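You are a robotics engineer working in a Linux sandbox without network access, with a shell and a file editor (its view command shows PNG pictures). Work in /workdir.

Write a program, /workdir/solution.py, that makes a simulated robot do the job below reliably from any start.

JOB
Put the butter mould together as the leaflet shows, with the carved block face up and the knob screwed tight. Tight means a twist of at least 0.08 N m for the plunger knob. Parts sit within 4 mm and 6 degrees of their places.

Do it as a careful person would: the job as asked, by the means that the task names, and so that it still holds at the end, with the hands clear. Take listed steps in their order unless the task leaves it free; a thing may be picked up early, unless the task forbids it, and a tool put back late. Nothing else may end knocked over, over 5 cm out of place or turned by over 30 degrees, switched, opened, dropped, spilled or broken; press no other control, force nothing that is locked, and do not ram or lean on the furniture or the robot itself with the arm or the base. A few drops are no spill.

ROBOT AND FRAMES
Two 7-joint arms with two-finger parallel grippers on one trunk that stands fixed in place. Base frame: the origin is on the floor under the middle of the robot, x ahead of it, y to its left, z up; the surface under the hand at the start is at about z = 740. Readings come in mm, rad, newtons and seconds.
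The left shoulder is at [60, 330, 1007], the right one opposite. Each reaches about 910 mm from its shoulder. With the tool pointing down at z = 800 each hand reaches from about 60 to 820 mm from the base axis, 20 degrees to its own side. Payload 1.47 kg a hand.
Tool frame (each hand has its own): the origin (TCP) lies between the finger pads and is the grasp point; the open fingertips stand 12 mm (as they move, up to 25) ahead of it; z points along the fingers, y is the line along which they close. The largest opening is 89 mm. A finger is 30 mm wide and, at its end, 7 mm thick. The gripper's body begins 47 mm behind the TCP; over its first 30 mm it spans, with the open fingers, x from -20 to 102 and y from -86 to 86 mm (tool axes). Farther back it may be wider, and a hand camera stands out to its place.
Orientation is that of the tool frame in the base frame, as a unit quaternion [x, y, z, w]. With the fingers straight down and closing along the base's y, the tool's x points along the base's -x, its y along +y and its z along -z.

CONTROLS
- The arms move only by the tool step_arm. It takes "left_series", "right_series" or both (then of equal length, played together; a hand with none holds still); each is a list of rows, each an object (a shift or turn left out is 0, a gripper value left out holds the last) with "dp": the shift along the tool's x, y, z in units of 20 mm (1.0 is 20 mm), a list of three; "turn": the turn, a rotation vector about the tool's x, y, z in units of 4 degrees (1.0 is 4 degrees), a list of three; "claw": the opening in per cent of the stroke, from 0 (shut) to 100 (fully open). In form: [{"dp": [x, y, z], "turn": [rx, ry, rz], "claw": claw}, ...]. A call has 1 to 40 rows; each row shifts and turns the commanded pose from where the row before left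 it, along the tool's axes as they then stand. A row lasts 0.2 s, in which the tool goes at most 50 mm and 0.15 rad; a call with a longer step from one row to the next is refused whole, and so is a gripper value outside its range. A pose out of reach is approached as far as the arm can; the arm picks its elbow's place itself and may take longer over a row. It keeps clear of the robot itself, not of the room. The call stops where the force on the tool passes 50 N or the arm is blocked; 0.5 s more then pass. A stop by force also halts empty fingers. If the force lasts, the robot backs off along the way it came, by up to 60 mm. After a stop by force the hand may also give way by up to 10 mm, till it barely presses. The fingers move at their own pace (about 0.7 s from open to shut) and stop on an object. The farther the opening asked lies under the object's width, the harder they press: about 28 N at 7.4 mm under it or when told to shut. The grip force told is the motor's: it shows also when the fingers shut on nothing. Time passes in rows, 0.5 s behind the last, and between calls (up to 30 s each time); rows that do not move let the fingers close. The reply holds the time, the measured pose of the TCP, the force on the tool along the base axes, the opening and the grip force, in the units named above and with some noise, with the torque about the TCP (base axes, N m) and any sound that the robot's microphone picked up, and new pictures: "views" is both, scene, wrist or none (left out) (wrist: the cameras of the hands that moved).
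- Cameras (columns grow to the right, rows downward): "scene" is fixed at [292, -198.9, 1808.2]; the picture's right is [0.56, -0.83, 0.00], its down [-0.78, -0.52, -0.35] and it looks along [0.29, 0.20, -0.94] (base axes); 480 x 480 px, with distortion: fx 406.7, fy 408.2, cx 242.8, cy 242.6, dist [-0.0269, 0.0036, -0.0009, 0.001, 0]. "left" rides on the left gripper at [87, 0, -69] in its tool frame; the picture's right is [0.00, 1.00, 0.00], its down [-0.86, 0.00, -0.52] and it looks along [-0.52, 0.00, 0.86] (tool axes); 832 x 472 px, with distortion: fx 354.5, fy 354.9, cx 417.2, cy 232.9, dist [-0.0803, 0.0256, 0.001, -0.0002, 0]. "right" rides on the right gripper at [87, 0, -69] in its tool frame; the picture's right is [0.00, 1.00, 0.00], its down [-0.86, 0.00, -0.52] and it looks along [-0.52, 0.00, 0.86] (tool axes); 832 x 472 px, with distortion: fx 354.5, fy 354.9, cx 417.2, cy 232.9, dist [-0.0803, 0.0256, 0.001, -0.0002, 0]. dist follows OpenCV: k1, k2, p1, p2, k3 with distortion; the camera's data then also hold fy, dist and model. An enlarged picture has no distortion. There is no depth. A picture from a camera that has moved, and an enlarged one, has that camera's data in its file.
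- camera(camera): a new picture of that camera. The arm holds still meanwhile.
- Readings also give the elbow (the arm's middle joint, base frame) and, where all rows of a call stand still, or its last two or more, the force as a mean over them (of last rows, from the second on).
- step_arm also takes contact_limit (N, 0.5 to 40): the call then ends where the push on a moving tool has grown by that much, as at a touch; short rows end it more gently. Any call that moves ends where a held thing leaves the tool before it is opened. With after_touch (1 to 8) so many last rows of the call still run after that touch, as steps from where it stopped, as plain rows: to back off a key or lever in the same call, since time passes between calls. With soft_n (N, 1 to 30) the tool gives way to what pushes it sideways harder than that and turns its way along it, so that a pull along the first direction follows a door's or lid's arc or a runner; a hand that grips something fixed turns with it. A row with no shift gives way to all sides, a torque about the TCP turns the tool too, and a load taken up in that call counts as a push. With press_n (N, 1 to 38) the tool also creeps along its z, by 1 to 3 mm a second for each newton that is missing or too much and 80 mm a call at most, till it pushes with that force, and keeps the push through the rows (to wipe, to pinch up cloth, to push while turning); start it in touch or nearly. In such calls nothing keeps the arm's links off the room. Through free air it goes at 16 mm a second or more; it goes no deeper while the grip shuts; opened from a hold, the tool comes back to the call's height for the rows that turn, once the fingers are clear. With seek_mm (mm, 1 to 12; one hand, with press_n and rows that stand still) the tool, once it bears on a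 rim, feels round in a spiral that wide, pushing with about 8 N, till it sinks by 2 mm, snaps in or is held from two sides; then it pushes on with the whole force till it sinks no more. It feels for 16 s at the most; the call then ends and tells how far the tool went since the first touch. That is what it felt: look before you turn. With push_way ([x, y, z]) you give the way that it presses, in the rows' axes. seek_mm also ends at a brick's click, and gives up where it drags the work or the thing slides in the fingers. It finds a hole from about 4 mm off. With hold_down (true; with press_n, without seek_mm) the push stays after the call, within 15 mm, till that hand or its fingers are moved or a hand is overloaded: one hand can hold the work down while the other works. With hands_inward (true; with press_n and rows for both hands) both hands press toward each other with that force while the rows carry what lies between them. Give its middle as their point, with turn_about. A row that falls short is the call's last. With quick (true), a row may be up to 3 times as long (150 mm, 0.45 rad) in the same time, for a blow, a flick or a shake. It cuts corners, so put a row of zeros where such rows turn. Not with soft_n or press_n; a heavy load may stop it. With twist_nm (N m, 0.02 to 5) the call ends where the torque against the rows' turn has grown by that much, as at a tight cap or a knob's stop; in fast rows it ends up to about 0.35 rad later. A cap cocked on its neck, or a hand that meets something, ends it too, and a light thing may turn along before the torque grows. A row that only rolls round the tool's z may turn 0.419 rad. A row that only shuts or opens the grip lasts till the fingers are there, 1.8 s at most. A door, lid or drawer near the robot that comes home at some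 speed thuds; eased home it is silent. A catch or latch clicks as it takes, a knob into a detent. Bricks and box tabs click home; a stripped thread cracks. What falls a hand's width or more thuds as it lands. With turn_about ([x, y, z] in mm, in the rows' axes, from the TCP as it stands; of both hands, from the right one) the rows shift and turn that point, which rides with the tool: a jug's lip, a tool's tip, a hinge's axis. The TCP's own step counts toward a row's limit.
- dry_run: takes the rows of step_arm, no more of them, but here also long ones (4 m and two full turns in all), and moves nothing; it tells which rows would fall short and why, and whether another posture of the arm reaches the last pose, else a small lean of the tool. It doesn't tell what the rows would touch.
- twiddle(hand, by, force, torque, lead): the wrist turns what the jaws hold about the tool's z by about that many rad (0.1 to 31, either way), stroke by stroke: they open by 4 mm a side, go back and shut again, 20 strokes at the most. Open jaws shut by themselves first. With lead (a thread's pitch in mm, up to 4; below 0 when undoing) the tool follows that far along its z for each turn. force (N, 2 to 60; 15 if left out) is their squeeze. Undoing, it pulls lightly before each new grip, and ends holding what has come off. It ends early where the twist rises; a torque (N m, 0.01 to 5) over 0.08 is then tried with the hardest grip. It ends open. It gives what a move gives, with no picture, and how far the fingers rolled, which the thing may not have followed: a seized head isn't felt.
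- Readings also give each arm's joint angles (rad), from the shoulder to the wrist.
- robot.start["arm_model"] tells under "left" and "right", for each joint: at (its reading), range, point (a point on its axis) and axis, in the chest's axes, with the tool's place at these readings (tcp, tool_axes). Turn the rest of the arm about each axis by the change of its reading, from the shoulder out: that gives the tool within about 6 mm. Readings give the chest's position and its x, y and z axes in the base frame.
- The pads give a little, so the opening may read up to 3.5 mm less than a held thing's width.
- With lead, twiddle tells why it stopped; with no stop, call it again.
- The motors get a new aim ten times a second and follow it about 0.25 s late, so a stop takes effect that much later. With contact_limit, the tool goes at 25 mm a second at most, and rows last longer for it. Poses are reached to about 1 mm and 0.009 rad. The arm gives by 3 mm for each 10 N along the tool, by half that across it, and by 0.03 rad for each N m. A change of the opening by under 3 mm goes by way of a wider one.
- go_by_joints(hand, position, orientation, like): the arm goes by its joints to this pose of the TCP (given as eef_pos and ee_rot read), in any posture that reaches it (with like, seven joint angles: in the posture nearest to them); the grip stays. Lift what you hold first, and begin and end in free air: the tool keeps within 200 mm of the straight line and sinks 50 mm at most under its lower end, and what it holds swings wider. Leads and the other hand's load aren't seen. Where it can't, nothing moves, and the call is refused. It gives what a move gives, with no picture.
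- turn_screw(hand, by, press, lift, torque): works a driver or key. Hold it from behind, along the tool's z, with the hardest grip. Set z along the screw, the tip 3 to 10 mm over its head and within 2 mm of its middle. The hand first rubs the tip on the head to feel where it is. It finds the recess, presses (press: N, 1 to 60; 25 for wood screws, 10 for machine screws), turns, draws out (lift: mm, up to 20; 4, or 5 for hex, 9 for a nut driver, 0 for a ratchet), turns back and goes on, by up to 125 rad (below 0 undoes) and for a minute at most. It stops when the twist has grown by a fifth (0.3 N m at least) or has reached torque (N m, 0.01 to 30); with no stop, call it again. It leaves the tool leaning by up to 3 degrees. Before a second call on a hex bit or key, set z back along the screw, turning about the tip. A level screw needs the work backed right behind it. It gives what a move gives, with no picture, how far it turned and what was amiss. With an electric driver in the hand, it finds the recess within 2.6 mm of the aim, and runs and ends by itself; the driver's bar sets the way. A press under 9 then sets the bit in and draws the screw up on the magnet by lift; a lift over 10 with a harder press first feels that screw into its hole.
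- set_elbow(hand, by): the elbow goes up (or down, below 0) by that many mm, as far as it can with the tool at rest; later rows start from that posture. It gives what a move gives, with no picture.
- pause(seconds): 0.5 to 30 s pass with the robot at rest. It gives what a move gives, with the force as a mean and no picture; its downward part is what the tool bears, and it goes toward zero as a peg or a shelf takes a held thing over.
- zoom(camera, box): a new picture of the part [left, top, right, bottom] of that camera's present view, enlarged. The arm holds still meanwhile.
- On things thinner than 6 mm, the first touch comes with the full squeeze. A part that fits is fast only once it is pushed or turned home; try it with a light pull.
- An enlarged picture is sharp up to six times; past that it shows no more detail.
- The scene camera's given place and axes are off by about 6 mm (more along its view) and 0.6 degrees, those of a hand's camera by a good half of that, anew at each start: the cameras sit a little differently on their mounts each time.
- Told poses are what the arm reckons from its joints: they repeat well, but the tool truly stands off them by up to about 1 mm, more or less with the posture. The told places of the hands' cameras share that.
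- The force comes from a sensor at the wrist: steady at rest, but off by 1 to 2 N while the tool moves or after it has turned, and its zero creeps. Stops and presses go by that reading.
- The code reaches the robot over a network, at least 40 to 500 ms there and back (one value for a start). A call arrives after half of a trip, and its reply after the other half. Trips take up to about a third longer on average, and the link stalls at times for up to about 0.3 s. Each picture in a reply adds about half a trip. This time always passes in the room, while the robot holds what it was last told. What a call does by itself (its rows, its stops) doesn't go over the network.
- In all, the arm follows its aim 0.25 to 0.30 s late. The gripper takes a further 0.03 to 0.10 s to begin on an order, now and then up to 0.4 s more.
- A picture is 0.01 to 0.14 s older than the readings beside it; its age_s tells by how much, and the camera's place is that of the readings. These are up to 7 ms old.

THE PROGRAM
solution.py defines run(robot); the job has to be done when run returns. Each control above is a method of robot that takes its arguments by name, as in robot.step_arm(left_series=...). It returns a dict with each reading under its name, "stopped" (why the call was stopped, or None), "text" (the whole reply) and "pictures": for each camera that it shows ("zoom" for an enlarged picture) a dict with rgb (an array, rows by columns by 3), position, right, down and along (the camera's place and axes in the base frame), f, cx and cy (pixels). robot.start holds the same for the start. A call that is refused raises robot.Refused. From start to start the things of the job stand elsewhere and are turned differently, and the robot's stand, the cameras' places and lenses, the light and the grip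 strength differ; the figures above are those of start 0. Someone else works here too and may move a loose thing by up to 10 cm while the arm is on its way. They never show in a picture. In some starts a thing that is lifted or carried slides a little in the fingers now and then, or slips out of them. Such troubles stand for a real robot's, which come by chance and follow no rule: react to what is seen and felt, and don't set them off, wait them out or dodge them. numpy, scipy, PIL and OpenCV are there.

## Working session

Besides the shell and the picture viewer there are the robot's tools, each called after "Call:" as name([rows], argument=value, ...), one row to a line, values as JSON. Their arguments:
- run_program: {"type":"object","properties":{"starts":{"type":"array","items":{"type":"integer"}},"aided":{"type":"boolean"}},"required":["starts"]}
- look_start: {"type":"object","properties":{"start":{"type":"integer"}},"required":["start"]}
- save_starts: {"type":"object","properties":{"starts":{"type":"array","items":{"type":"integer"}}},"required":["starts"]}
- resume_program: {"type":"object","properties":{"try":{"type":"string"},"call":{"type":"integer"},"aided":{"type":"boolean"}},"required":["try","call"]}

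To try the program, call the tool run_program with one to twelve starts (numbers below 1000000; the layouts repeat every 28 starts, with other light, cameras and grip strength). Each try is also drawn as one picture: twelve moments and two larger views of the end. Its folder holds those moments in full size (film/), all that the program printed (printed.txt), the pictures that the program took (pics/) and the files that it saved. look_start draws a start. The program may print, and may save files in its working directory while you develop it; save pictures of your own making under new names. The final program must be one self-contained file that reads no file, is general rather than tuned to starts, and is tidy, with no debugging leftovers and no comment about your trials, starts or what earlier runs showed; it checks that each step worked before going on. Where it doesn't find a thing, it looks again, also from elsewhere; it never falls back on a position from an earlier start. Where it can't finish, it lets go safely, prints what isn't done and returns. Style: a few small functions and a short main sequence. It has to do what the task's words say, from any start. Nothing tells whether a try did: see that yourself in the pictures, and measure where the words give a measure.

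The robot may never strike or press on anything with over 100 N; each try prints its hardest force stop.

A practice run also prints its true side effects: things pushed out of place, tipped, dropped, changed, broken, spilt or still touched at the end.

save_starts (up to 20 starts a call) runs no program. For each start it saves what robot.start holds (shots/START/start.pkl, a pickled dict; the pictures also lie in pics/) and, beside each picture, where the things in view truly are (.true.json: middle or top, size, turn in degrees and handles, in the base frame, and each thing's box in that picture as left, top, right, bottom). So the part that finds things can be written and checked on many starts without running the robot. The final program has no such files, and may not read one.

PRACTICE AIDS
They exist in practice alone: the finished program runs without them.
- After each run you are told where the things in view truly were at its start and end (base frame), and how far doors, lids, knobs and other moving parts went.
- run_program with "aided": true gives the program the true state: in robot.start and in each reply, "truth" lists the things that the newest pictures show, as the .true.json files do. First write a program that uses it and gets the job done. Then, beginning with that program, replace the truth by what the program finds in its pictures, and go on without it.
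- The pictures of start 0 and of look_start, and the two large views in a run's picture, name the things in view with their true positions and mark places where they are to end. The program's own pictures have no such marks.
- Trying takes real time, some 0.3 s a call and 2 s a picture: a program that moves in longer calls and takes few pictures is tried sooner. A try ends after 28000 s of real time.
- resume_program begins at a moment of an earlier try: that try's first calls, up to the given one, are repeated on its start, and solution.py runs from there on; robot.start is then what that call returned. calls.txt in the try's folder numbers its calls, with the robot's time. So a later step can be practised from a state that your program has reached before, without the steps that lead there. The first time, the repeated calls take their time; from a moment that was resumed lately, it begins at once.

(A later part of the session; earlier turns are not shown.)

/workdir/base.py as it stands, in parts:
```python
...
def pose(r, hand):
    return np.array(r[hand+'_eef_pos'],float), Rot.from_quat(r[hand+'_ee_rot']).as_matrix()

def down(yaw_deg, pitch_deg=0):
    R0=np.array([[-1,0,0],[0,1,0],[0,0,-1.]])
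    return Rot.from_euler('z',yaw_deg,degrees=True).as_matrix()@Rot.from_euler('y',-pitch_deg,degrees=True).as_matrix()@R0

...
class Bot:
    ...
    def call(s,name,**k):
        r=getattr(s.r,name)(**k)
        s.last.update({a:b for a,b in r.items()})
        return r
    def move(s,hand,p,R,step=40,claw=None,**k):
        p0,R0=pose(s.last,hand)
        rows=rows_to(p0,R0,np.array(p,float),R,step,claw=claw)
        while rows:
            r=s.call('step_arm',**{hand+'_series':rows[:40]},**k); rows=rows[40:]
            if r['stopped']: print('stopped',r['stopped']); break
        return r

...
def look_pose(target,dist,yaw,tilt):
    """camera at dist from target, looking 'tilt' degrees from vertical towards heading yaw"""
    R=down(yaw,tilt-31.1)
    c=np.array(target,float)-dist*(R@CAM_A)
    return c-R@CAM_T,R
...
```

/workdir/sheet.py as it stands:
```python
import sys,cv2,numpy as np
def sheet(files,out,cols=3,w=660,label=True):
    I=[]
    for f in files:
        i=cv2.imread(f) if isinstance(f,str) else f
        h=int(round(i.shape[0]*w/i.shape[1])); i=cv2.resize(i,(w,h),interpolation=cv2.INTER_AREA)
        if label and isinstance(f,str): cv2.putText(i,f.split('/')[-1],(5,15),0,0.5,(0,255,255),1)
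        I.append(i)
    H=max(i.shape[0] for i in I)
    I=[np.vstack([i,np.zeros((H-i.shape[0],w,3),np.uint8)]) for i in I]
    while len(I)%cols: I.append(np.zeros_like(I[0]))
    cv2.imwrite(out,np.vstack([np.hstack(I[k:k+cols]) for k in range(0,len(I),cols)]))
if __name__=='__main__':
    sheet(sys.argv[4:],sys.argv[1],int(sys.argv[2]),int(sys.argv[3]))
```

View /workdir/v/a.png

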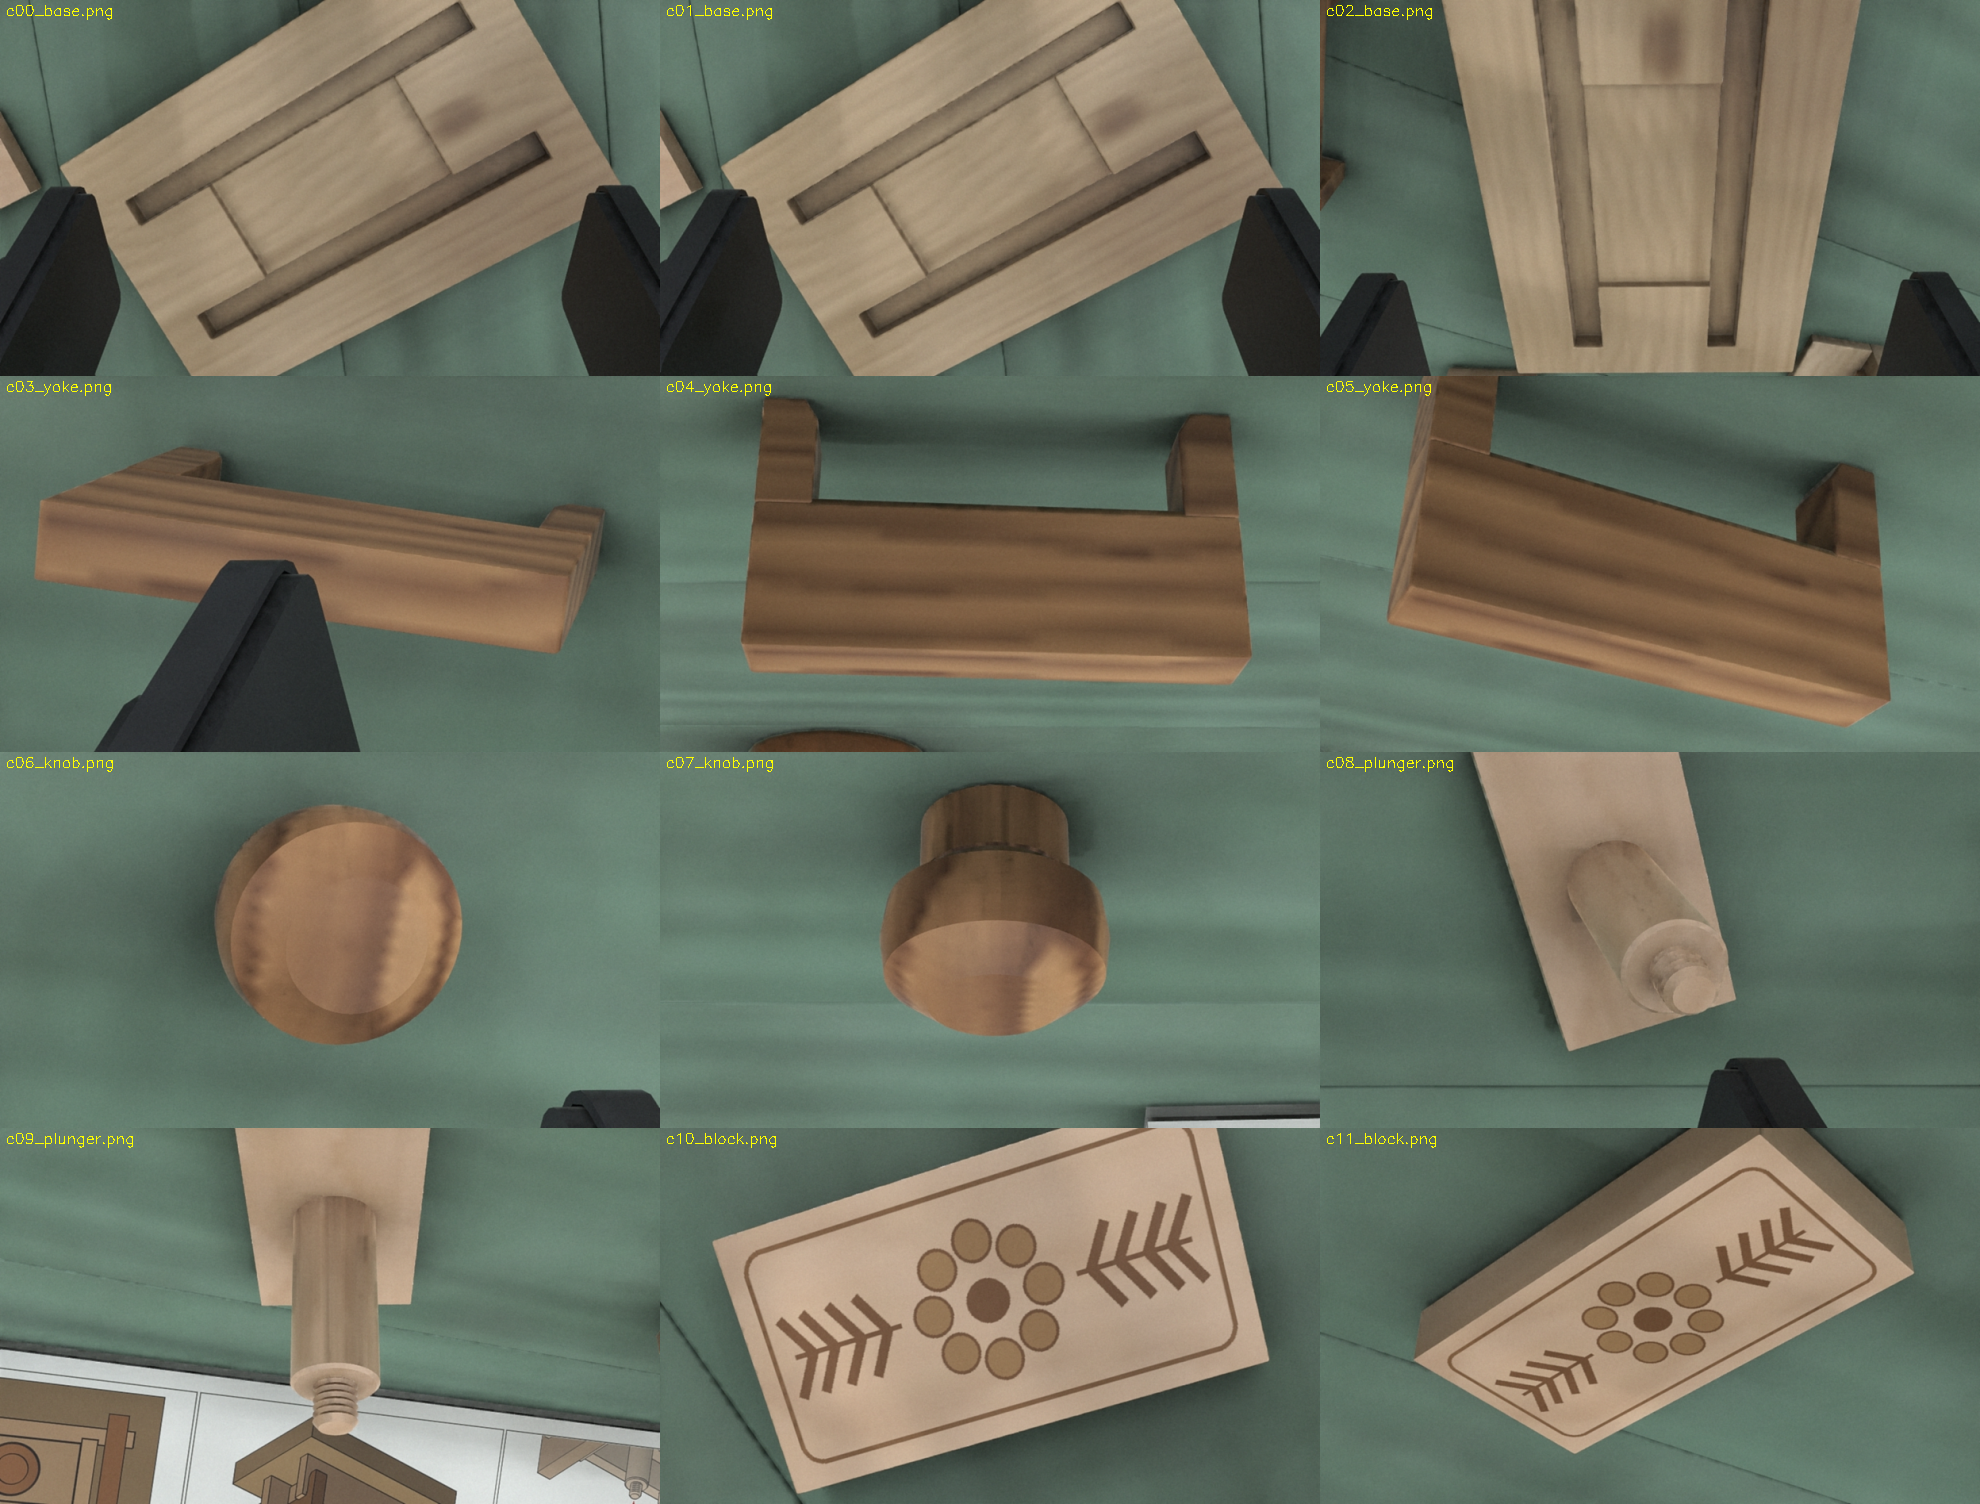

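View /workdir/v/b.png

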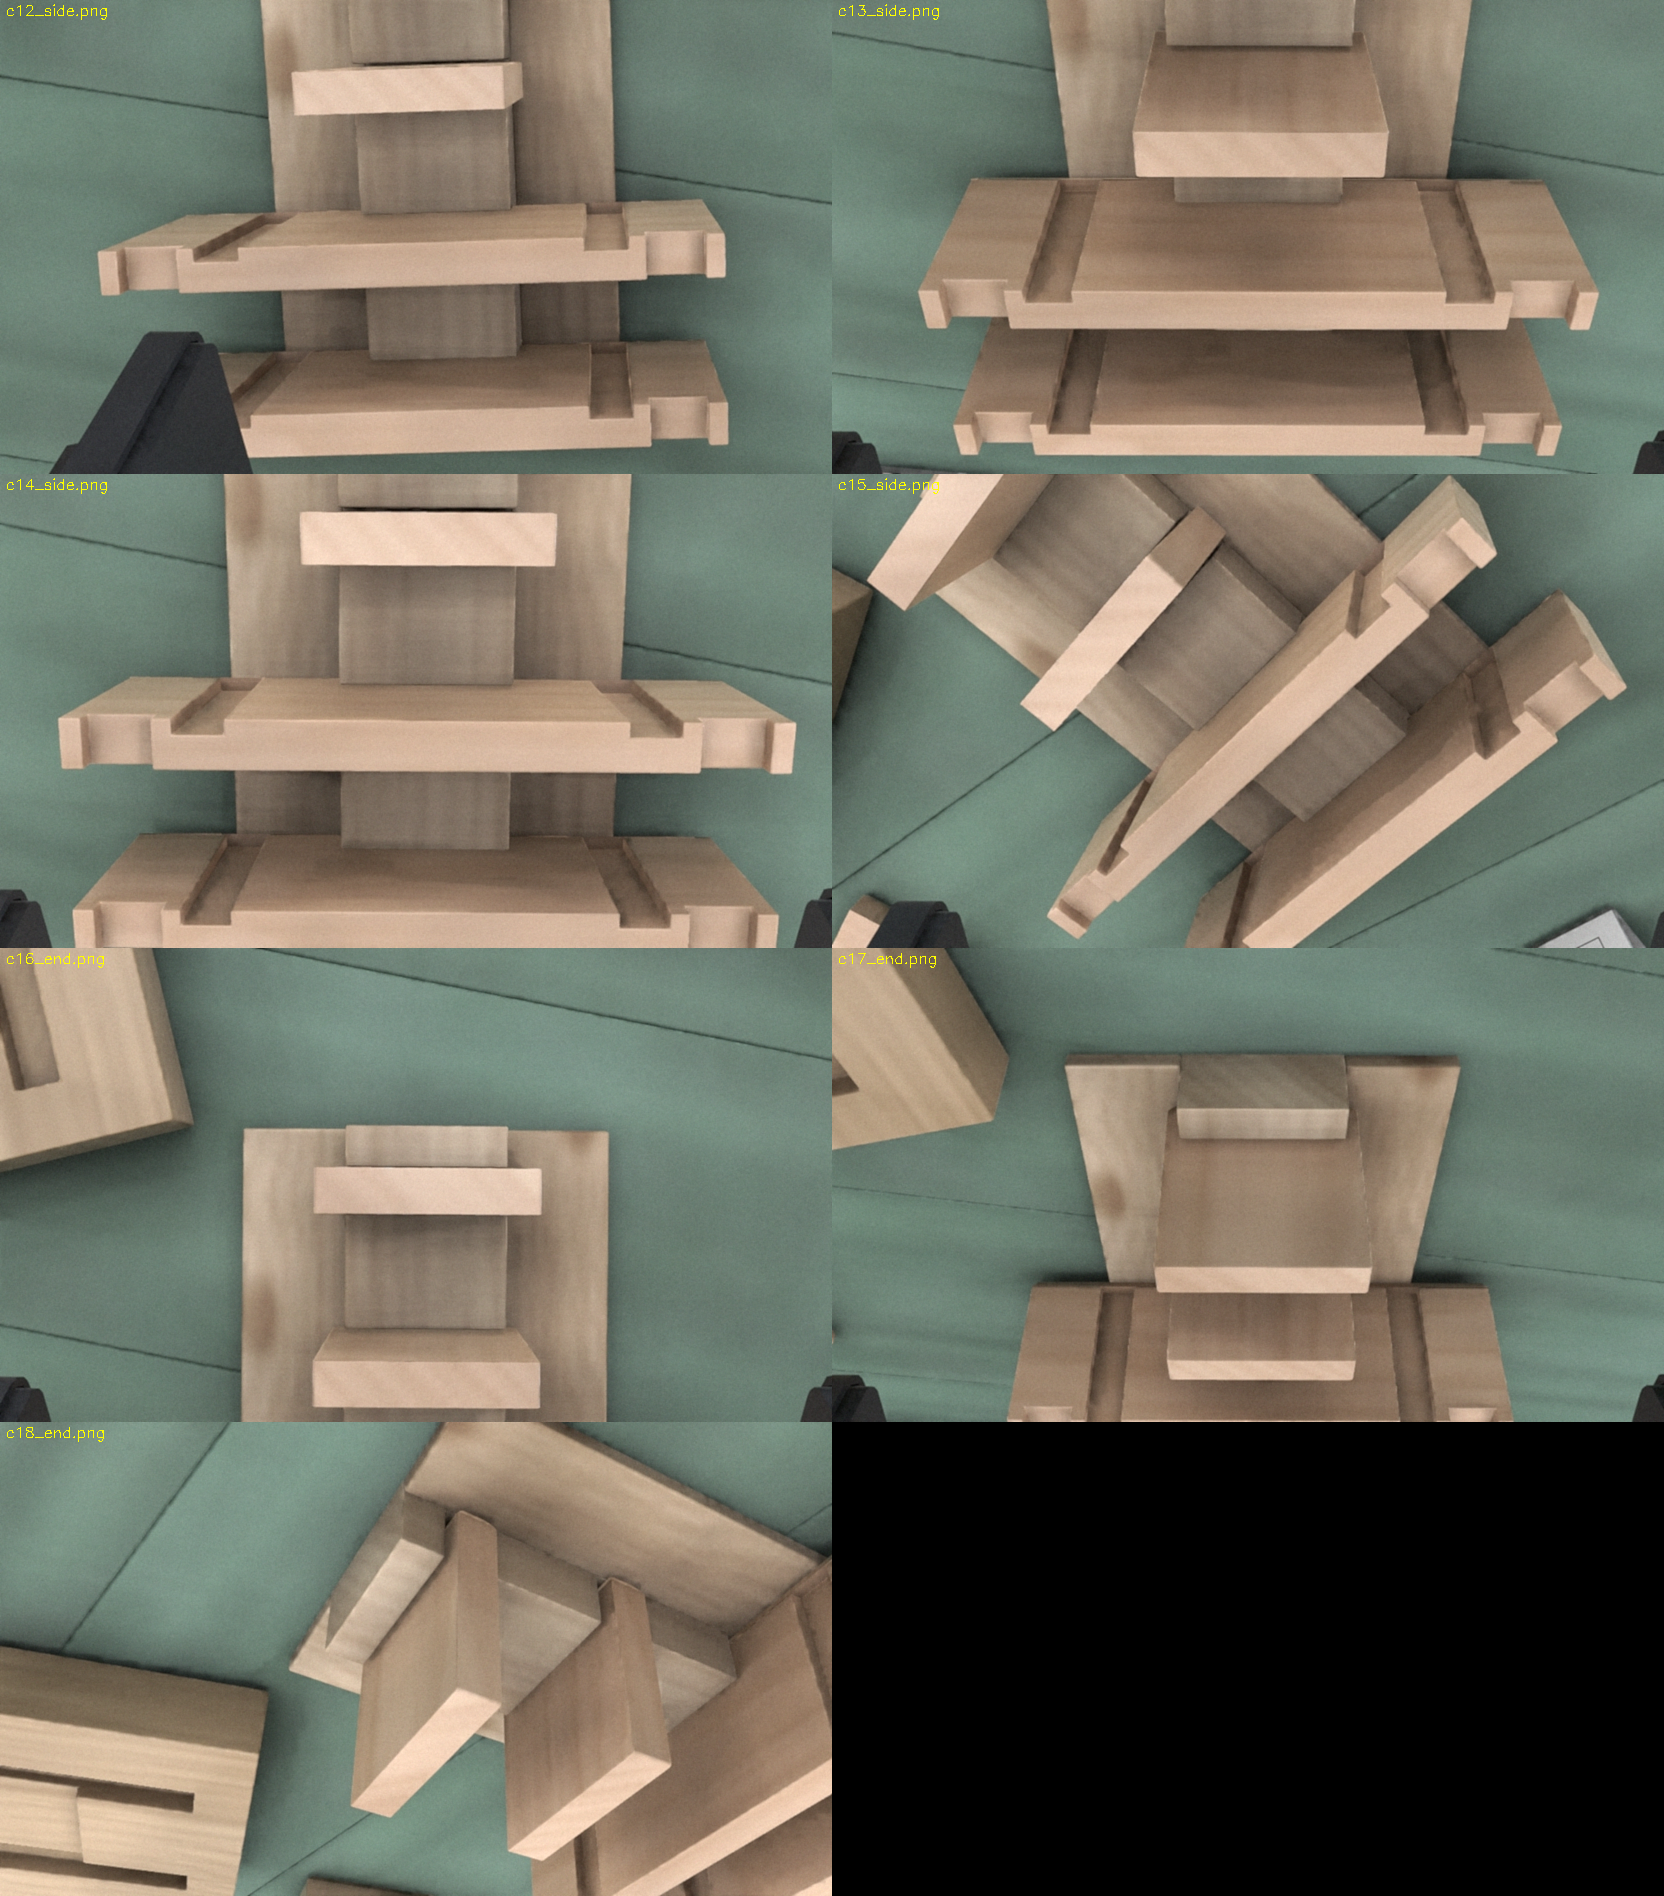

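```bash
cd /workdir; cat > kin.py <<'EOF'
import numpy as np,pickle
from scipy.spatial.transform import Rotation as Rot
def fk(m,q,chest=np.array([0,0,1007.])):
    R=np.eye(3); t=np.zeros(3); P=[];A=[]
    for a,p,d in zip(np.array(m['axis']),np.array(m['point']),np.array(q)-m['at']):
        a=R@a; a/=np.linalg.norm(a); p=R@p+t; P.append(p+chest);A.append(a)
        S=Rot.from_rotvec(a*d).as_matrix(); R=S@R; t=S@(t-p)+p
    return R@m['tcp']+t+chest, R@np.array(m['tool_axes']).T, np.array(P),np.array(A)
if __name__=='__main__':
    np.set_printoptions(precision=2,suppress=True,linewidth=200)
    for s in [0,1,9,2]:
        d=pickle.load(open(f'shots/{s}/start.pkl','rb'))
        for h in ['left','right']:
            p,R,P,A=fk(d['arm_model'][h],np.zeros(7))
            print(s,h,p,R.ravel()); 
            if s==0: print(P,A)
    d=pickle.load(open(f'shots/9/start.pkl','rb'))
    for q,p in [([3.06, -1.468, -1.185, 1.599, -1.539, 2.372, -3.063],[452.9, -23.4, 937.7]),([2.019, -1.218, -1.506, 2.265, -1.751, 1.208, -1.881],[580.0, -206.5, 870.3])]:
        f=fk(d['arm_model']['right'],q); print(f[0]-p,f[2])
    for s in range(28):
        d=pickle.load(open(f'shots/{s}/start.pkl','rb'))
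        print(s,np.array(d['left_joint angles']),np.array(d['right_joint angles']),d['left_grip_width'],d['pictures']['left']['cx'],d['pictures']['left']['dist'])
EOF
python3 kin.py
```

```text
0 left [ -41.11  330.15 1889.22] [-1. -0. -0.  0. -1.  0. -0.  0.  1.]
[[  60.    330.   1007.  ]
 [  60.    330.   1007.  ]
 [  60.    329.98 1299.99]
 [ 112.5   329.95 1299.97]
 [  34.95  330.   1642.42]
 [  34.95  330.   1642.42]
 [ -41.09  330.07 1739.42]] [[ 0.  0. -1.]
 [ 0.  1.  0.]
 [-0. -0. -1.]
 [ 0.  1. -0.]
 [ 0. -0. -1.]
 [ 0.  1. -0.]
 [ 0. -0. -1.]]
0 right [ -40.97 -329.99 1889.38] [-1.  0.  0. -0. -1.  0.  0.  0.  1.]
[[  60.   -330.   1007.  ]
 [  60.   -330.   1007.  ]
 [  59.96 -330.02 1299.97]
 [ 112.51 -329.97 1300.02]
 [  35.02 -330.01 1642.55]
 [  35.02 -330.01 1642.55]
 [ -40.98 -329.97 1739.58]] [[ 0.  0.  1.]
 [ 0.  1.  0.]
 [ 0. -0.  1.]
 [ 0.  1. -0.]
 [ 0.  0.  1.]
 [ 0.  1. -0.]
 [ 0.  0.  1.]]
1 left [ -41.18  330.06 1889.23] [-1.  0. -0. -0. -1.  0. -0.  0.  1.]
1 right [ -40.93 -330.12 1889.31] [-1. -0. -0.  0. -1. -0. -0. -0.  1.]
9 left [ -41.15  330.19 1889.11] [-1. -0. -0.  0. -1.  0. -0.  0.  1.]
9 right [ -40.91 -329.95 1889.2 ] [-1. -0.  0.  0. -1.  0.  0.  0.  1.]
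2 left [ -40.85  330.02 1889.25] [-1. -0.  0.  0. -1. -0.  0.  0.  1.]
2 right [ -41.02 -329.93 1889.22] [-1. -0.  0.  0. -1.  0.  0.  0.  1.]
[-0.44  0.11 -0.58] [[  60.   -330.   1007.  ]
 [  60.   -330.   1007.  ]
 [ 350.46 -353.73 1037.06]
 [ 352.36 -305.11 1056.76]
 [ 432.35    8.66 1192.57]
 [ 432.35    8.66 1192.57]
 [ 443.65   38.11 1073.48]]
[0.29 0.23 0.68] [[  60.   -330.   1007.  ]
 [  60.   -330.   1007.  ]
 [ 179.16 -577.77 1108.22]
 [ 225.83 -553.96 1111.45]
 [ 439.26 -277.49 1075.21]
 [ 439.26 -277.49 1075.21]
 [ 506.98 -205.57 1001.61]]
0 [-1.47 -0.52  1.14  1.98  0.47  1.42  2.67] [ 0.55 -0.1  -0.02  1.91  0.    1.33 -2.62] 88.7 417.2 [-0.08  0.03  0.   -0.    0.  ]
1 [ 1.39 -0.51 -0.79  2.02 -0.35  1.49 -2.45] [ 0.5  -0.1   0.02  1.99  0.    1.24 -2.62] 88.8 417.2 [-0.08  0.03  0.   -0.    0.  ]
2 [-0.94 -0.27  0.14  1.98  0.03  1.43  2.33] [ 1.39 -0.57 -0.84  2.19 -0.42  1.37 -2.42] 88.8 417.2 [-0.08  0.03  0.   -0.    0.  ]
3 [ 1.32 -0.68 -0.79  2.23 -0.46  1.44 -2.42] [-0.19  0.14 -0.48  1.74  0.07  1.28  2.45] 88.8 417.2 [-0.08  0.03  0.   -0.    0.  ]
4 [ 1.45 -0.7  -0.82  2.12 -0.49  1.54 -2.36] [ 0.63 -0.16  0.07  1.96  0.01  1.34 -2.44] 88.9 417.2 [-0.08  0.03  0.   -0.    0.  ]
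5 [-0.7  -0.26 -0.06  2.17 -0.01  1.23  2.39] [ 1.44 -0.51 -0.84  2.07 -0.38  1.43 -2.42] 88.8 417.2 [-0.08  0.03  0.   -0.    0.  ]
6 [ 0.62 -0.48 -0.28  2.19 -0.13  1.42 -2.76] [ 1.46 -0.34 -0.91  2.16 -0.28  1.21 -2.46] 88.7 417.2 [-0.08  0.03  0.   -0.    0.  ]
7 [ 0.61 -0.47 -0.27  2.11 -0.12  1.49 -2.76] [ 1.46 -0.31 -0.86  1.97 -0.24  1.38 -2.48] 88.8 417.2 [-0.08  0.03  0.   -0.    0.  ]
8 [ 0.7  -0.18 -0.23  2.11 -0.04  1.21 -2.65] [ 1.07 -0.41 -0.39  2.1  -0.16  1.43 -2.42] 88.7 417.2 [-0.08  0.03  0.   -0.    0.  ]
9 [ 0.67 -0.34 -0.26  2.09 -0.09  1.38 -2.71] [ 1.43 -0.46 -0.88  2.18 -0.37  1.29 -2.43] 88.8 417.2 [-0.08  0.03  0.   -0.    0.  ]
10 [ 1.44 -0.87 -0.75  2.13 -0.56  1.7  -2.33] [-0.88 -0.28  0.28  2.05  0.08  1.36  2.51] 88.7 417.2 [-0.08  0.03  0.   -0.    0.  ]
11 [-0.93 -0.27  0.14  1.97  0.04  1.44  2.35] [ 1.46 -0.46 -0.85  2.03 -0.35  1.44 -2.43] 88.8 417.2 [-0.08  0.03  0.   -0.    0.  ]
12 [-0.3  -0.32 -0.56  1.97 -0.17  1.44  2.32] [ 0.62 -0.11 -0.1   1.98 -0.01  1.27 -2.62] 88.8 417.2 [-0.08  0.03  0.   -0.    0.  ]
13 [-1.49 -0.29  1.1   2.07  0.27  1.22  2.63] [ 0.53 -0.07  0.    2.    0.    1.21 -2.61] 88.8 417.2 [-0.08  0.03  0.   -0.    0.  ]
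14 [-0.75 -0.19  0.48  2.04  0.09  1.28  2.84] [ 0.48  0.14  0.22  1.71 -0.03  1.29 -2.44] 88.8 417.2 [-0.08  0.03  0.   -0.    0.  ]
15 [-1.1  -0.38  0.81  2.13  0.28  1.29  2.73] [ 0.45  0.12  0.23  1.78 -0.03  1.25 -2.46] 88.7 417.2 [-0.08  0.03  0.   -0.    0.  ]
16 [ 1.46 -0.62 -0.87  2.17 -0.47  1.42 -2.37] [ 0.45 -0.06  0.09  1.9   0.01  1.31 -2.6 ] 88.9 417.2 [-0.08  0.03  0.   -0.    0.  ]
17 [ 1.09 -0.77 -0.59  2.17 -0.4   1.64 -2.54] [ 0.96 -0.17 -0.44  2.   -0.08  1.3  -2.6 ] 88.8 417.2 [-0.08  0.03  0.   -0.    0.  ]
18 [ 1.45 -0.76 -0.79  2.1  -0.51  1.62 -2.35] [-0.09  0.14 -0.5   1.71  0.07  1.3   2.54] 88.8 417.2 [-0.08  0.03  0.   -0.    0.  ]
19 [-1.01 -0.27  0.12  2.08  0.03  1.32  2.23] [ 1.45 -0.39 -0.9   2.16 -0.32  1.24 -2.45] 88.9 417.2 [-0.08  0.03  0.   -0.    0.  ]
20 [ 1.79 -0.67 -1.39  1.83 -0.66  1.48 -2.62] [ 0.92 -0.17 -0.41  2.04 -0.07  1.26 -2.6 ] 88.8 417.2 [-0.08  0.03  0.   -0.    0.  ]
21 [-0.62 -0.27 -0.02  2.04 -0.01  1.36  2.5 ] [ 1.38 -0.58 -0.77  2.02 -0.39  1.57 -2.44] 88.8 417.2 [-0.08  0.03  0.   -0.    0.  ]
22 [-0.64  0.13 -0.06  1.77  0.01  1.23  2.44] [ 1.38 -0.61 -0.82  2.19 -0.44  1.42 -2.41] 88.7 417.2 [-0.08  0.03  0.   -0.    0.  ]
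23 [ 1.47 -0.65 -0.83  2.07 -0.47  1.55 -2.37] [ 0.16  0.06  0.31  1.83 -0.02  1.26 -2.66] 88.8 417.2 [-0.08  0.03  0.   -0.    0.  ]
24 [-0.69 -0.54  0.49  2.21  0.25  1.42  2.85] [ 0.53  0.18  0.19  1.48 -0.03  1.49 -2.42] 88.8 417.2 [-0.08  0.03  0.   -0.    0.  ]
25 [-0.44  0.13 -0.24  1.72  0.03  1.29  2.46] [ 1.34 -0.66 -0.78  2.17 -0.45  1.48 -2.42] 88.8 417.2 [-0.08  0.03  0.   -0.    0.  ]
26 [ 0.78 -0.18 -0.28  2.03 -0.05  1.28 -2.63] [ 1.44 -0.5  -0.83  2.04 -0.36  1.47 -2.43] 88.9 417.2 [-0.08  0.03  0.   -0.    0.  ]
27 [-0.69  0.14 -0.07  1.8   0.01  1.2   2.39] [ 1.38 -0.58 -0.79  2.1  -0.41  1.48 -2.42] 88.8 417.2 [-0.08  0.03  0.   -0.    0.  ]
```

Call:
look_start(start=23)

```text
time_s: 0.0
left_eef_pos: [409.5, 216.6, 1077.2]
left_ee_rot: [0.001, 1.0, 0.003, 0.001]
left_force: [0.0, 0.0, 0.0]
left_wrist_torque: [0.0, 0.0, 0.0]
left_grip_width: 88.8
left_finger_force: 0.0
left_joint angles: [1.471, -0.653, -0.826, 2.07, -0.468, 1.553, -2.374]
left_elbow: [83.0, 482.8, 1261.0]
right_eef_pos: [499.5, -106.2, 1019.1]
right_ee_rot: [0.0, 1.0, -0.001, -0.001]
right_force: [0.0, 0.0, 0.0]
right_wrist_torque: [0.0, 0.0, 0.0]
right_grip_width: 88.8
right_finger_force: 0.1
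right_joint angles: [0.164, 0.056, 0.314, 1.827, -0.017, 1.264, -2.658]
right_elbow: [123.1, -303.0, 1296.7]
chest position: [0.0, -0.2, 1006.9]
chest axes: [[1.0, 0.0, 0.0], [0.0, 1.0, 0.0], [0.0, 0.0, 1.0]]
pictures: runs/006_start23/pics/000_scene.png, runs/006_start23/pics/000_right.png, runs/006_start23/pics/000_left.png
```

View /workdir/runs/006_start23/pics/000_right.png

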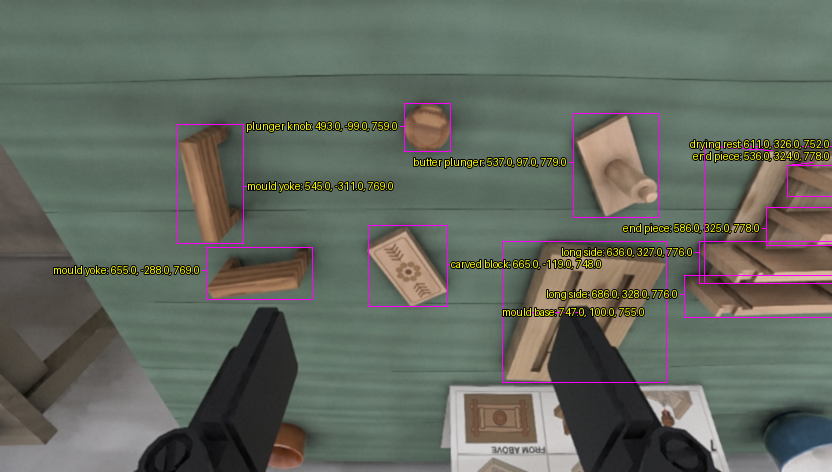

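```bash
cd /workdir; cat > main.py <<'EOF'
def hd(psi,tilt=0): return down(psi+180,-tilt)
def q(R): return [float(x) for x in Rot.from_matrix(R).as_quat()]
def run(robot):
    np.set_printoptions(precision=2,suppress=True,linewidth=200)
    b=Bot(robot)
    def rep(tag,h,p=None,R=None):
        P,Q=pose(b.last,h)
        e='' if p is None else f'err {P-np.array(p)} rot {np.degrees(Rot.from_matrix(Q@R.T).as_rotvec())}'
        print(tag,b.last['time_s'],P,e,np.array(b.last[h+'_joint angles']),b.last[h+'_force'],b.last[h+'_grip_width'],b.last['stopped'])
    r=b.call('go_by_joints',hand='right',position=[450,-330,1050],orientation=q(hd(0)),like=[0,-0.2,0,1.9,0,1.3,0]); rep('gbj','right',[450,-330,1050],hd(0)); print(r['text'][-300:])
    r=b.call('go_by_joints',hand='left',position=[450,330,1050],orientation=q(hd(0)),like=[0,-0.2,0,1.9,0,1.3,0]); rep('gbj','left',[450,330,1050],hd(0))
    for p,psi in [([700,-330,900],0),([500,0,900],90),([500,0,900],160),([350,0,900],-90),([380,-330,900],-130),([380,-330,820],0)]:
        b.move('right',p,hd(psi)); rep('mv','right',p,hd(psi))
        b.call('pause',seconds=0.5); rep('  pause','right',p,hd(psi))
        b.call('step_arm',right_series=[{}]); rep('  zero','right',p,hd(psi))
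        b.move('right',p,hd(psi)); rep('  again','right',p,hd(psi))
    for i in range(4):
        b.call('step_arm',right_series=[{'dp':[0.2/20,0,0],'turn':[0,0,0.1/4]}]); rep('small','right',p,hd(0))
    for claw in [100,75,58,45,25,14,0]:
        b.move('right',[380,-330,775],hd(0),claw=claw)
        b.call('step_arm',right_series=[{'claw':claw}]*2); rep('pre','right')
        r=b.call('step_arm',right_series=[{'dp':[0,0,1/20]}]*30,contact_limit=3); rep(f'touch{claw}','right')
        b.call('pause',seconds=0.5); rep('  pause','right')
    print(r['text'])
    out=[]
    b.move('right',[380,-100,950],hd(0))
    for psi,claw in [(0,100),(0,40),(0,14),(90,100),(90,40),(90,14)]:
        b.move('right',[380,-100,950],hd(psi),claw=claw); b.call('step_arm',right_series=[{'claw':claw}]*2)
        if not out:
            p,R=look_pose([380,-100,1010],330,-90,80)
            b.call('go_by_joints',hand='left',position=list(p),orientation=q(R)); rep('left','left',p,R)
        z=b.call('zoom',camera='left',box=[216,100,616,366])
        c=b.call('camera',camera='right')
        out.append((dict(b.last),z['pictures']['zoom'],c['pictures']['right']))
    pickle.dump(out,open('shots.pkl','wb'))
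EOF
cat base.py main.py > solution.py
```

```text
(no output)
```

Call:
run_program(starts=[9], aided=true)

```text
start 9: the program ran to its end; ended at 138 s after 84 calls; force stops 0; side effects: none; picture: runs/007_start9/film.png
truly, at the start (base frame, mm): mould base middle [481.0, -1.0, 755.0], turned -156.0 degrees; carved block middle [569.0, -234.0, 748.0], turned -18.0 degrees; long side middle [657.0, 206.0, 776.0], turned 101.0 degrees; end piece middle [559.0, 187.0, 778.0], turned -79.0 degrees; mould yoke middle [498.0, -138.0, 769.0], turned 6.0 degrees; long side middle [706.0, 215.0, 776.0], turned 101.0 degrees; end piece middle [608.0, 197.0, 778.0], turned -79.0 degrees; mould yoke middle [682.0, -432.0, 769.0], turned 86.0 degrees; butter plunger middle [694.0, -10.0, 779.0], turned 20.0 degrees; plunger knob middle [695.0, -205.0, 759.0], turned 42.0 degrees; drying rest middle [632.0, 201.0, 752.0], turned -79.0 degrees
truly, at the end (base frame, mm): mould base middle [481.0, -1.0, 755.0], turned -156.0 degrees; carved block middle [569.0, -234.0, 748.0], turned -18.0 degrees; long side middle [657.0, 206.0, 776.0], turned 101.0 degrees; end piece middle [559.0, 187.0, 778.0], turned -79.0 degrees; mould yoke middle [498.0, -138.0, 769.0], turned 6.0 degrees; long side middle [706.0, 215.0, 776.0], turned 101.0 degrees; end piece middle [608.0, 197.0, 778.0], turned -79.0 degrees; mould yoke middle [682.0, -432.0, 769.0], turned 86.0 degrees; butter plunger middle [694.0, -10.0, 779.0], turned 20.0 degrees; plunger knob middle [695.0, -205.0, 759.0], turned 42.0 degrees; drying rest middle [632.0, 201.0, 752.0], turned -79.0 degrees
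4, 0.1] 40.0 None
  pause 88.4 [ 371.9 -313.4  807.8]  [-1.51  1.93  1.81  2.62 -1.54  2.05 -3.06] [-0.1, -0.1, 0.2] 40.0 None
pre 91.8 [ 371.3 -313.3  807.5]  [-1.51  1.95  1.81  2.63 -1.55  2.07 -3.06] [0.2, 0.3, 0.0] 22.0 None
touch25 98.7 [ 368.6 -312.7  778.3]  [-1.6   1.59  1.65  2.65 -1.5   1.68 -3.06] [-0.1, -0.2, 0.1] 22.0 None
  pause 99.9 [ 368.8 -312.6  778.4]  [-1.6   1.59  1.65  2.65 -1.5   1.68 -3.06] [0.0, 0.2, 0.0] 22.0 None
pre 102.0 [ 368.8 -312.6  778.4]  [-1.6   1.59  1.65  2.65 -1.5   1.68 -3.06] [-0.2, 0.2, -0.2] 12.8 None
touch14 105.8 [ 368.5 -313.2  765.8]  [-1.6   1.68  1.62  2.65 -1.57  1.75 -3.06] [0.0, -0.6, 1.2] 12.8 stopped in row 15 (right hand): the force on the tool changed by as much as was asked; the commanded pose now lies on the row's line, as far along as the tool got
  pause 107.0 [ 368.6 -313.2  765.8]  [-1.6   1.68  1.62  2.65 -1.57  1.75 -3.06] [0.1, -0.8, 1.0] 12.8 None
pre 109.2 [ 368.6 -313.2  765.8]  [-1.6   1.68  1.62  2.65 -1.57  1.75 -3.06] [0.0, -0.3, 0.6] 0.0 None
touch0 110.5 [ 368.2 -313.3  765.1]  [-1.61  1.68  1.61  2.65 -1.57  1.75 -3.06] [0.0, -0.1, -0.3] 0.0 stopped in row 3 (right hand): the force on the tool changed by as much as was asked; the commanded pose now lies on the row's line, as far along as the tool got
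  pause 111.7 [ 368.3 -313.4  765.1]  [-1.61  1.68  1.61  2.65 -1.57  1.75 -3.06] [0.2, -0.3, -0.4] 0.0 None
time_s: 110.5
left_eef_pos: [449.9, 330.1, 1049.8]
left_ee_rot: [1.0, -0.001, -0.002, 0.001]
left_force: [-0.2, 0.5, 0.0]
left_wrist_torque: [-0.08, -0.02, 0.01]
left_grip_width: 88.8
left_finger_force: 0.1
left_joint angles: [0.047, -0.3, -0.042, 2.11, -0.012, 1.335, 0.009]
left_elbow: [22.9, 334.1, 1302.0]
right_eef_pos: [368.2, -313.3, 765.1]
right_ee_rot: [-0.465, 0.885, -0.012, -0.028]
right_force: [0.0, -0.1, -0.3]
right_wrist_torque: [0.02, 0.01, -0.01]
right_grip_width: 0.0
right_finger_force: 22.6
right_joint angles: [-1.606, 1.677, 1.613, 2.655, -1.573, 1.745, -3.061]
right_elbow: [102.0, -623.1, 978.0]
right joints allow a turn about the tool's z of: [6.109, 0.0]
chest position: [0.1, 0.3, 1007.0]
chest axes: [[1.0, 0.0, 0.0], [0.0, 1.0, 0.0], [0.0, 0.0, 1.0]]
stopped in row 3 (right hand): the force on the tool changed by as much as was asked; the commanded pose now lies on the row's line, as far along as the tool got
left 117.7 [ 380.   115.2 1087.4] err [ 0.   -0.6  -0.12] rot [0.19 0.14 0.11] [-0.18 -0.55  0.24  2.39  1.    1.39  1.36] [0.4, 0.7, -0.3] 88.8 None
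```

```bash
cd /workdir; head -c 6500 runs/007_start9/printed.txt; python3 sheet.py v/a.png 4 500 $(ls runs/007_start9/pics/*zoom.png) $(ls runs/007_start9/pics/*right.png | tail -6)
```

```text
gbj 3.6 [ 450.1 -329.8 1050.2] err [0.1 0.2 0.2] rot [ 0.    0.   -0.11] [ 0.   -0.3   0.    2.11  0.    1.33  0.  ] [0.3, 0.2, -0.2] 88.8 None
 -0.2]
right_wrist_torque: [0.05, 0.01, 0.01]
right_grip_width: 88.8
right_finger_force: 0.0
right_joint angles: [0.002, -0.302, 0.0, 2.11, 0.0, 1.333, 0.003]
right_elbow: [23.1, -330.0, 1302.1]
chest position: [0.0, 0.3, 1007.0]
chest axes: [[1.0, 0.0, 0.0001], [0.0, 1.0, 0.0], [-0.0001, 0.0, 1.0]]
gbj 7.7 [ 449.7  330.5 1050.1] err [-0.3  0.5  0.1] rot [-0.11  0.23  0.  ] [ 0.05 -0.3  -0.04  2.11 -0.01  1.33  0.01] [-0.1, 0.4, 0.1] 88.8 None
mv 10.8 [ 699.9 -329.5  900.6] err [-0.1  0.5  0.6] rot [0. 0. 0.] [ 0.    0.64 -0.    1.33  0.    1.17  0.  ] [0.4, 0.8, 0.0] 88.8 None
  pause 12.0 [ 699.8 -329.7  900.5] err [-0.2  0.3  0.5] rot [0. 0. 0.] [ 0.    0.64 -0.    1.33  0.    1.17  0.  ] [0.2, 0.3, -0.3] 88.8 None
  zero 13.7 [ 699.4 -329.5  899.6] err [-0.6  0.5 -0.4] rot [0. 0. 0.] [ 0.    0.65 -0.    1.33  0.    1.17  0.  ] [0.6, 0.2, 0.0] 88.8 None
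  again 14.7 [ 699.6 -330.9  899.5] err [-0.4 -0.9 -0.5] rot [0. 0. 0.] [ 0.    0.65 -0.    1.33  0.    1.17 -0.  ] [0.5, 0.3, 0.3] 88.8 None
mv 17.8 [500.4   0.3 899.6] err [ 0.4  0.3 -0.4] rot [-0.24 -0.08 -0.08] [ 0.28  0.36  0.41  1.81 -0.17  1.01 -0.81] [0.2, 0.6, 0.6] 88.8 None
  pause 19.0 [500.3   0.5 899.7] err [ 0.3  0.5 -0.3] rot [ 0.    0.   -0.08] [ 0.28  0.36  0.41  1.81 -0.17  1.01 -0.81] [0.2, 0.2, 0.0] 88.8 None
  zero 20.0 [500.3   0.6 899.7] err [ 0.3  0.6 -0.3] rot [ 0.    0.   -0.08] [ 0.28  0.36  0.41  1.81 -0.17  1.01 -0.81] [0.0, 0.1, -0.1] 88.8 None
  again 21.0 [500.5  -0.6 900.6] err [ 0.5 -0.6  0.6] rot [ 0.    0.   -0.08] [ 0.28  0.35  0.41  1.81 -0.17  1.01 -0.81] [0.1, 0.5, 0.0] 88.8 None
mv 23.5 [499.8   1.  899.3] err [-0.2  1.  -0.7] rot [ 0.07 -0.25  0.08] [ 0.12  0.39  0.6   1.81 -0.26  1.01 -1.98] [0.0, 0.1, 0.2] 88.8 None
  pause 24.7 [499.7   1.  899.3] err [-0.3  1.  -0.7] rot [ 0.07 -0.25 -0.04] [ 0.12  0.39  0.59  1.81 -0.26  1.01 -1.97] [0.1, 0.0, 0.1] 88.8 None
  zero 25.7 [499.7   1.  899.3] err [-0.3  1.  -0.7] rot [ 0.07 -0.25 -0.04] [ 0.12  0.39  0.59  1.81 -0.26  1.01 -1.97] [0.1, 0.2, 0.0] 88.8 None
  again 26.7 [500.1   0.1 899.9] err [ 0.1  0.1 -0.1] rot [ 0.06  0.34 -0.04] [ 0.12  0.39  0.6   1.81 -0.25  1.02 -1.98] [-0.5, 0.0, -0.3] 88.8 None
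mv 30.2 [350.1  -1.1 900.3] err [ 0.1 -1.1  0.3] rot [ 0.08 -0.24  0.32] [-0.55  1.2   1.8   2.17 -1.14  1.54 -3.06] [-0.5, -0.1, 0.5] 88.8 None
  pause 31.4 [350.1  -1.1 900.1] err [ 0.1 -1.1  0.1] rot [-0.32 -0.16  0.16] [-0.54  1.19  1.8   2.16 -1.13  1.54 -3.06] [-0.3, 0.0, -0.2] 88.8 None
  zero 32.4 [350.   -1.1 900.1] err [ 0.  -1.1  0.1] rot [-0.24 -0.08  0.16] [-0.54  1.19  1.8   2.16 -1.13  1.54 -3.06] [-0.2, 0.1, -0.2] 88.8 None
  again 33.3 [350.3  -0.4 900.1] err [ 0.3 -0.4  0.1] rot [ 0.16 -0.16  0.16] [-0.55  1.19  1.8   2.17 -1.14  1.53 -3.06] [-0.5, -0.3, -0.3] 88.8 None
mv 36.7 [ 380.1 -328.9  899.3] err [ 0.1  1.1 -0.7] rot [0.   0.   0.16] [-1.64  1.47  2.02  2.54 -1.14  1.74 -3.06] [0.0, 0.1, -0.1] 88.8 None
  pause 37.9 [ 380.2 -328.8  899.4] err [ 0.2  1.2 -0.6] rot [0.   0.   0.16] [-1.64  1.47  2.02  2.54 -1.14  1.74 -3.06] [-0.4, 0.1, -0.3] 88.8 None
  zero 39.7 [ 379.1 -329.9  899.6] err [-0.9  0.1 -0.4] rot [ 0.05 -0.1   0.16] [-1.65  1.48  2.02  2.54 -1.14  1.74 -3.06] [-0.3, -0.1, -0.4] 88.8 None
  again 40.6 [ 380.3 -329.8  900.8] err [0.3 0.2 0.8] rot [ 0.    0.   -0.31] [-1.64  1.47  2.02  2.54 -1.14  1.74 -3.06] [0.0, -0.4, -0.2] 88.8 None
mv 41.8 [ 380.3 -329.3  894.7] err [ 0.3  0.7 74.7] rot [   0.14    0.28 -120.41] [-1.3   2.06  2.19  2.51 -1.38  2.32 -3.06] [-0.1, -0.2, -0.5] 88.8 None
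  pause 43.0 [ 380.1 -329.6  894.5] err [ 0.1  0.4 74.5] rot [  -0.14    0.   -120.41] [-1.3   2.06  2.19  2.51 -1.38  2.32 -3.06] [0.0, 0.0, -0.2] 88.8 None
  zero 44.0 [ 380.1 -329.5  894.5] err [ 0.1  0.5 74.5] rot [  -0.14    0.   -120.41] [-1.3   2.06  2.19  2.51 -1.38  2.32 -3.06] [0.1, -0.2, -0.2] 88.8 None
  again 44.9 [ 380.  -328.5  894.2] err [ 0.   1.5 74.2] rot [  -0.55    0.42 -119.9 ] [-1.29  2.05  2.19  2.5  -1.38  2.32 -3.06] [0.0, 0.2, -0.3] 88.8 None
small 45.8 [ 380.  -328.5  894.3] err [ 0.   1.5 74.3] rot [  -0.55    0.42 -119.9 ] [-1.29  2.05  2.19  2.5  -1.38  2.32 -3.06] [-0.3, 0.0, -0.3] 88.8 None
small 46.8 [ 380.1 -329.6  894.3] err [ 0.1  0.4 74.3] rot [  -0.55    0.42 -119.9 ] [-1.29  2.05  2.19  2.5  -1.38  2.32 -3.06] [-0.3, 0.0, -0.3] 88.8 None
small 47.8 [ 380.1 -329.5  894.3] err [ 0.1  0.5 74.3] rot [  -0.55    0.42 -119.9 ] [-1.29  2.05  2.19  2.5  -1.38  2.32 -3.06] [-0.4, 0.0, 0.1] 88.8 None
small 48.8 [ 380.1 -329.6  894.3] err [ 0.1  0.4 74.3] rot [  -0.55    0.28 -120.41] [-1.3   2.05  2.19  2.5  -1.38  2.32 -3.06] [-0.5, 0.1, -0.2] 88.8 None
pre 51.0 [ 379.2 -329.6  894.4]  [-1.3   2.05  2.19  2.5  -1.37  2.32 -3.06] [0.0, -0.2, -0.4] 88.8 None
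touch100 57.9 [ 377.5 -324.   869.9]  [-1.35  2.06  2.09  2.55 -1.44  2.28 -3.06] [-0.3, 0.1, 0.2] 88.8 None
  pause 59.1 [ 377.5 -324.   869.9]  [-1.35  2.06  2.09  2.55 -1.44  2.28 -3.06] [-0.3, 0.3, 0.2] 88.8 None
pre 61.7 [ 377.5 -324.   869.9]  [-1.35  2.06  2.09  2.55 -1.44  2.28 -3.06] [-0.4, 0.0, 0.4] 66.8 None
touch75 68.6 [ 375.1 -319.4  844.6]  [-1.41  2.06  1.99  2.58 -1.5   2.24 -3.06] [0.5, -0.1, -0.2] 66.8 None
  pause 69.8 [ 375.2 -319.5  844.7]  [-1.41  2.06  1.99  2.58 -1.5   2.24 -3.06] [0.3, -0.1, 0.1] 66.8 None
pre 72.5 [ 375.2 -319.5  844.7]  [-1.41  2.06  1.99  2.58 -1.5   2.24 -3.06] [0.2, 0.1, -0.2] 52.0 None
touch58 75.8 [ 374.  -318.2  833.3]  [-1.44  2.06  1.94  2.6  -1.52  2.21 -3.06] [-0.2, 0.1, -0.3] 52.0 None
  pause 77.0 [ 374.1 -318.3  833.4]  [-1.44  2.06  1.94  2.6  -1.52  2.21 -3.06] [0.1, -0.3, -0.2] 52.0 None
pre 79.6 [ 374.2 -317.1  833.3]  [-1.44  2.06  1.94  2.6  -1.52  2.21 -3.06] [0.3, -0.1, -0.3] 40.0 None
touch45 87.2 [ 371.9 -313.4  807.9]  [-1.51  1.93  1.81  2.62 -1.54  2.05 -3.06] [-0.1, 0.4, 0.1] 40.0 None
  pause 88.4 [ 371.9 -313.4  807.8]  [-1.51  1.93  1.81  2.62 -1.54  2.05 -3.06] [-0.1, -0.1, 0.2] 40.0 None
pre 91.8 [ 371.3 -313.3  807.5]  [-1.51  1.95  1.81  2.63 -1.55  2.07 -3.06] [0.2, 0.3, 0.0] 22.0 None
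touch25 98.7 [ 368.6 -312.7  778.3]  [-1.6   1.59  1.65  2.65 -1.5   1.68 -3.06] [-0.1, -0.2, 0.1] 22.0 None
  pause 99.9 [ 368.8 -312.6  778.4]  [-1.6   1.59  1.65  2.65 -1.5   1.68 -3.06] [0.0, 0.2, 0.0] 22.0 None
pre 102.0 [ 368.8 -312.6  778.4]  [-1.6   1.59  1.65  2.65 -1.5   1.68 -3.06] [-0.2, 0.2, -0.2] 12.8 None
touch14 10
```

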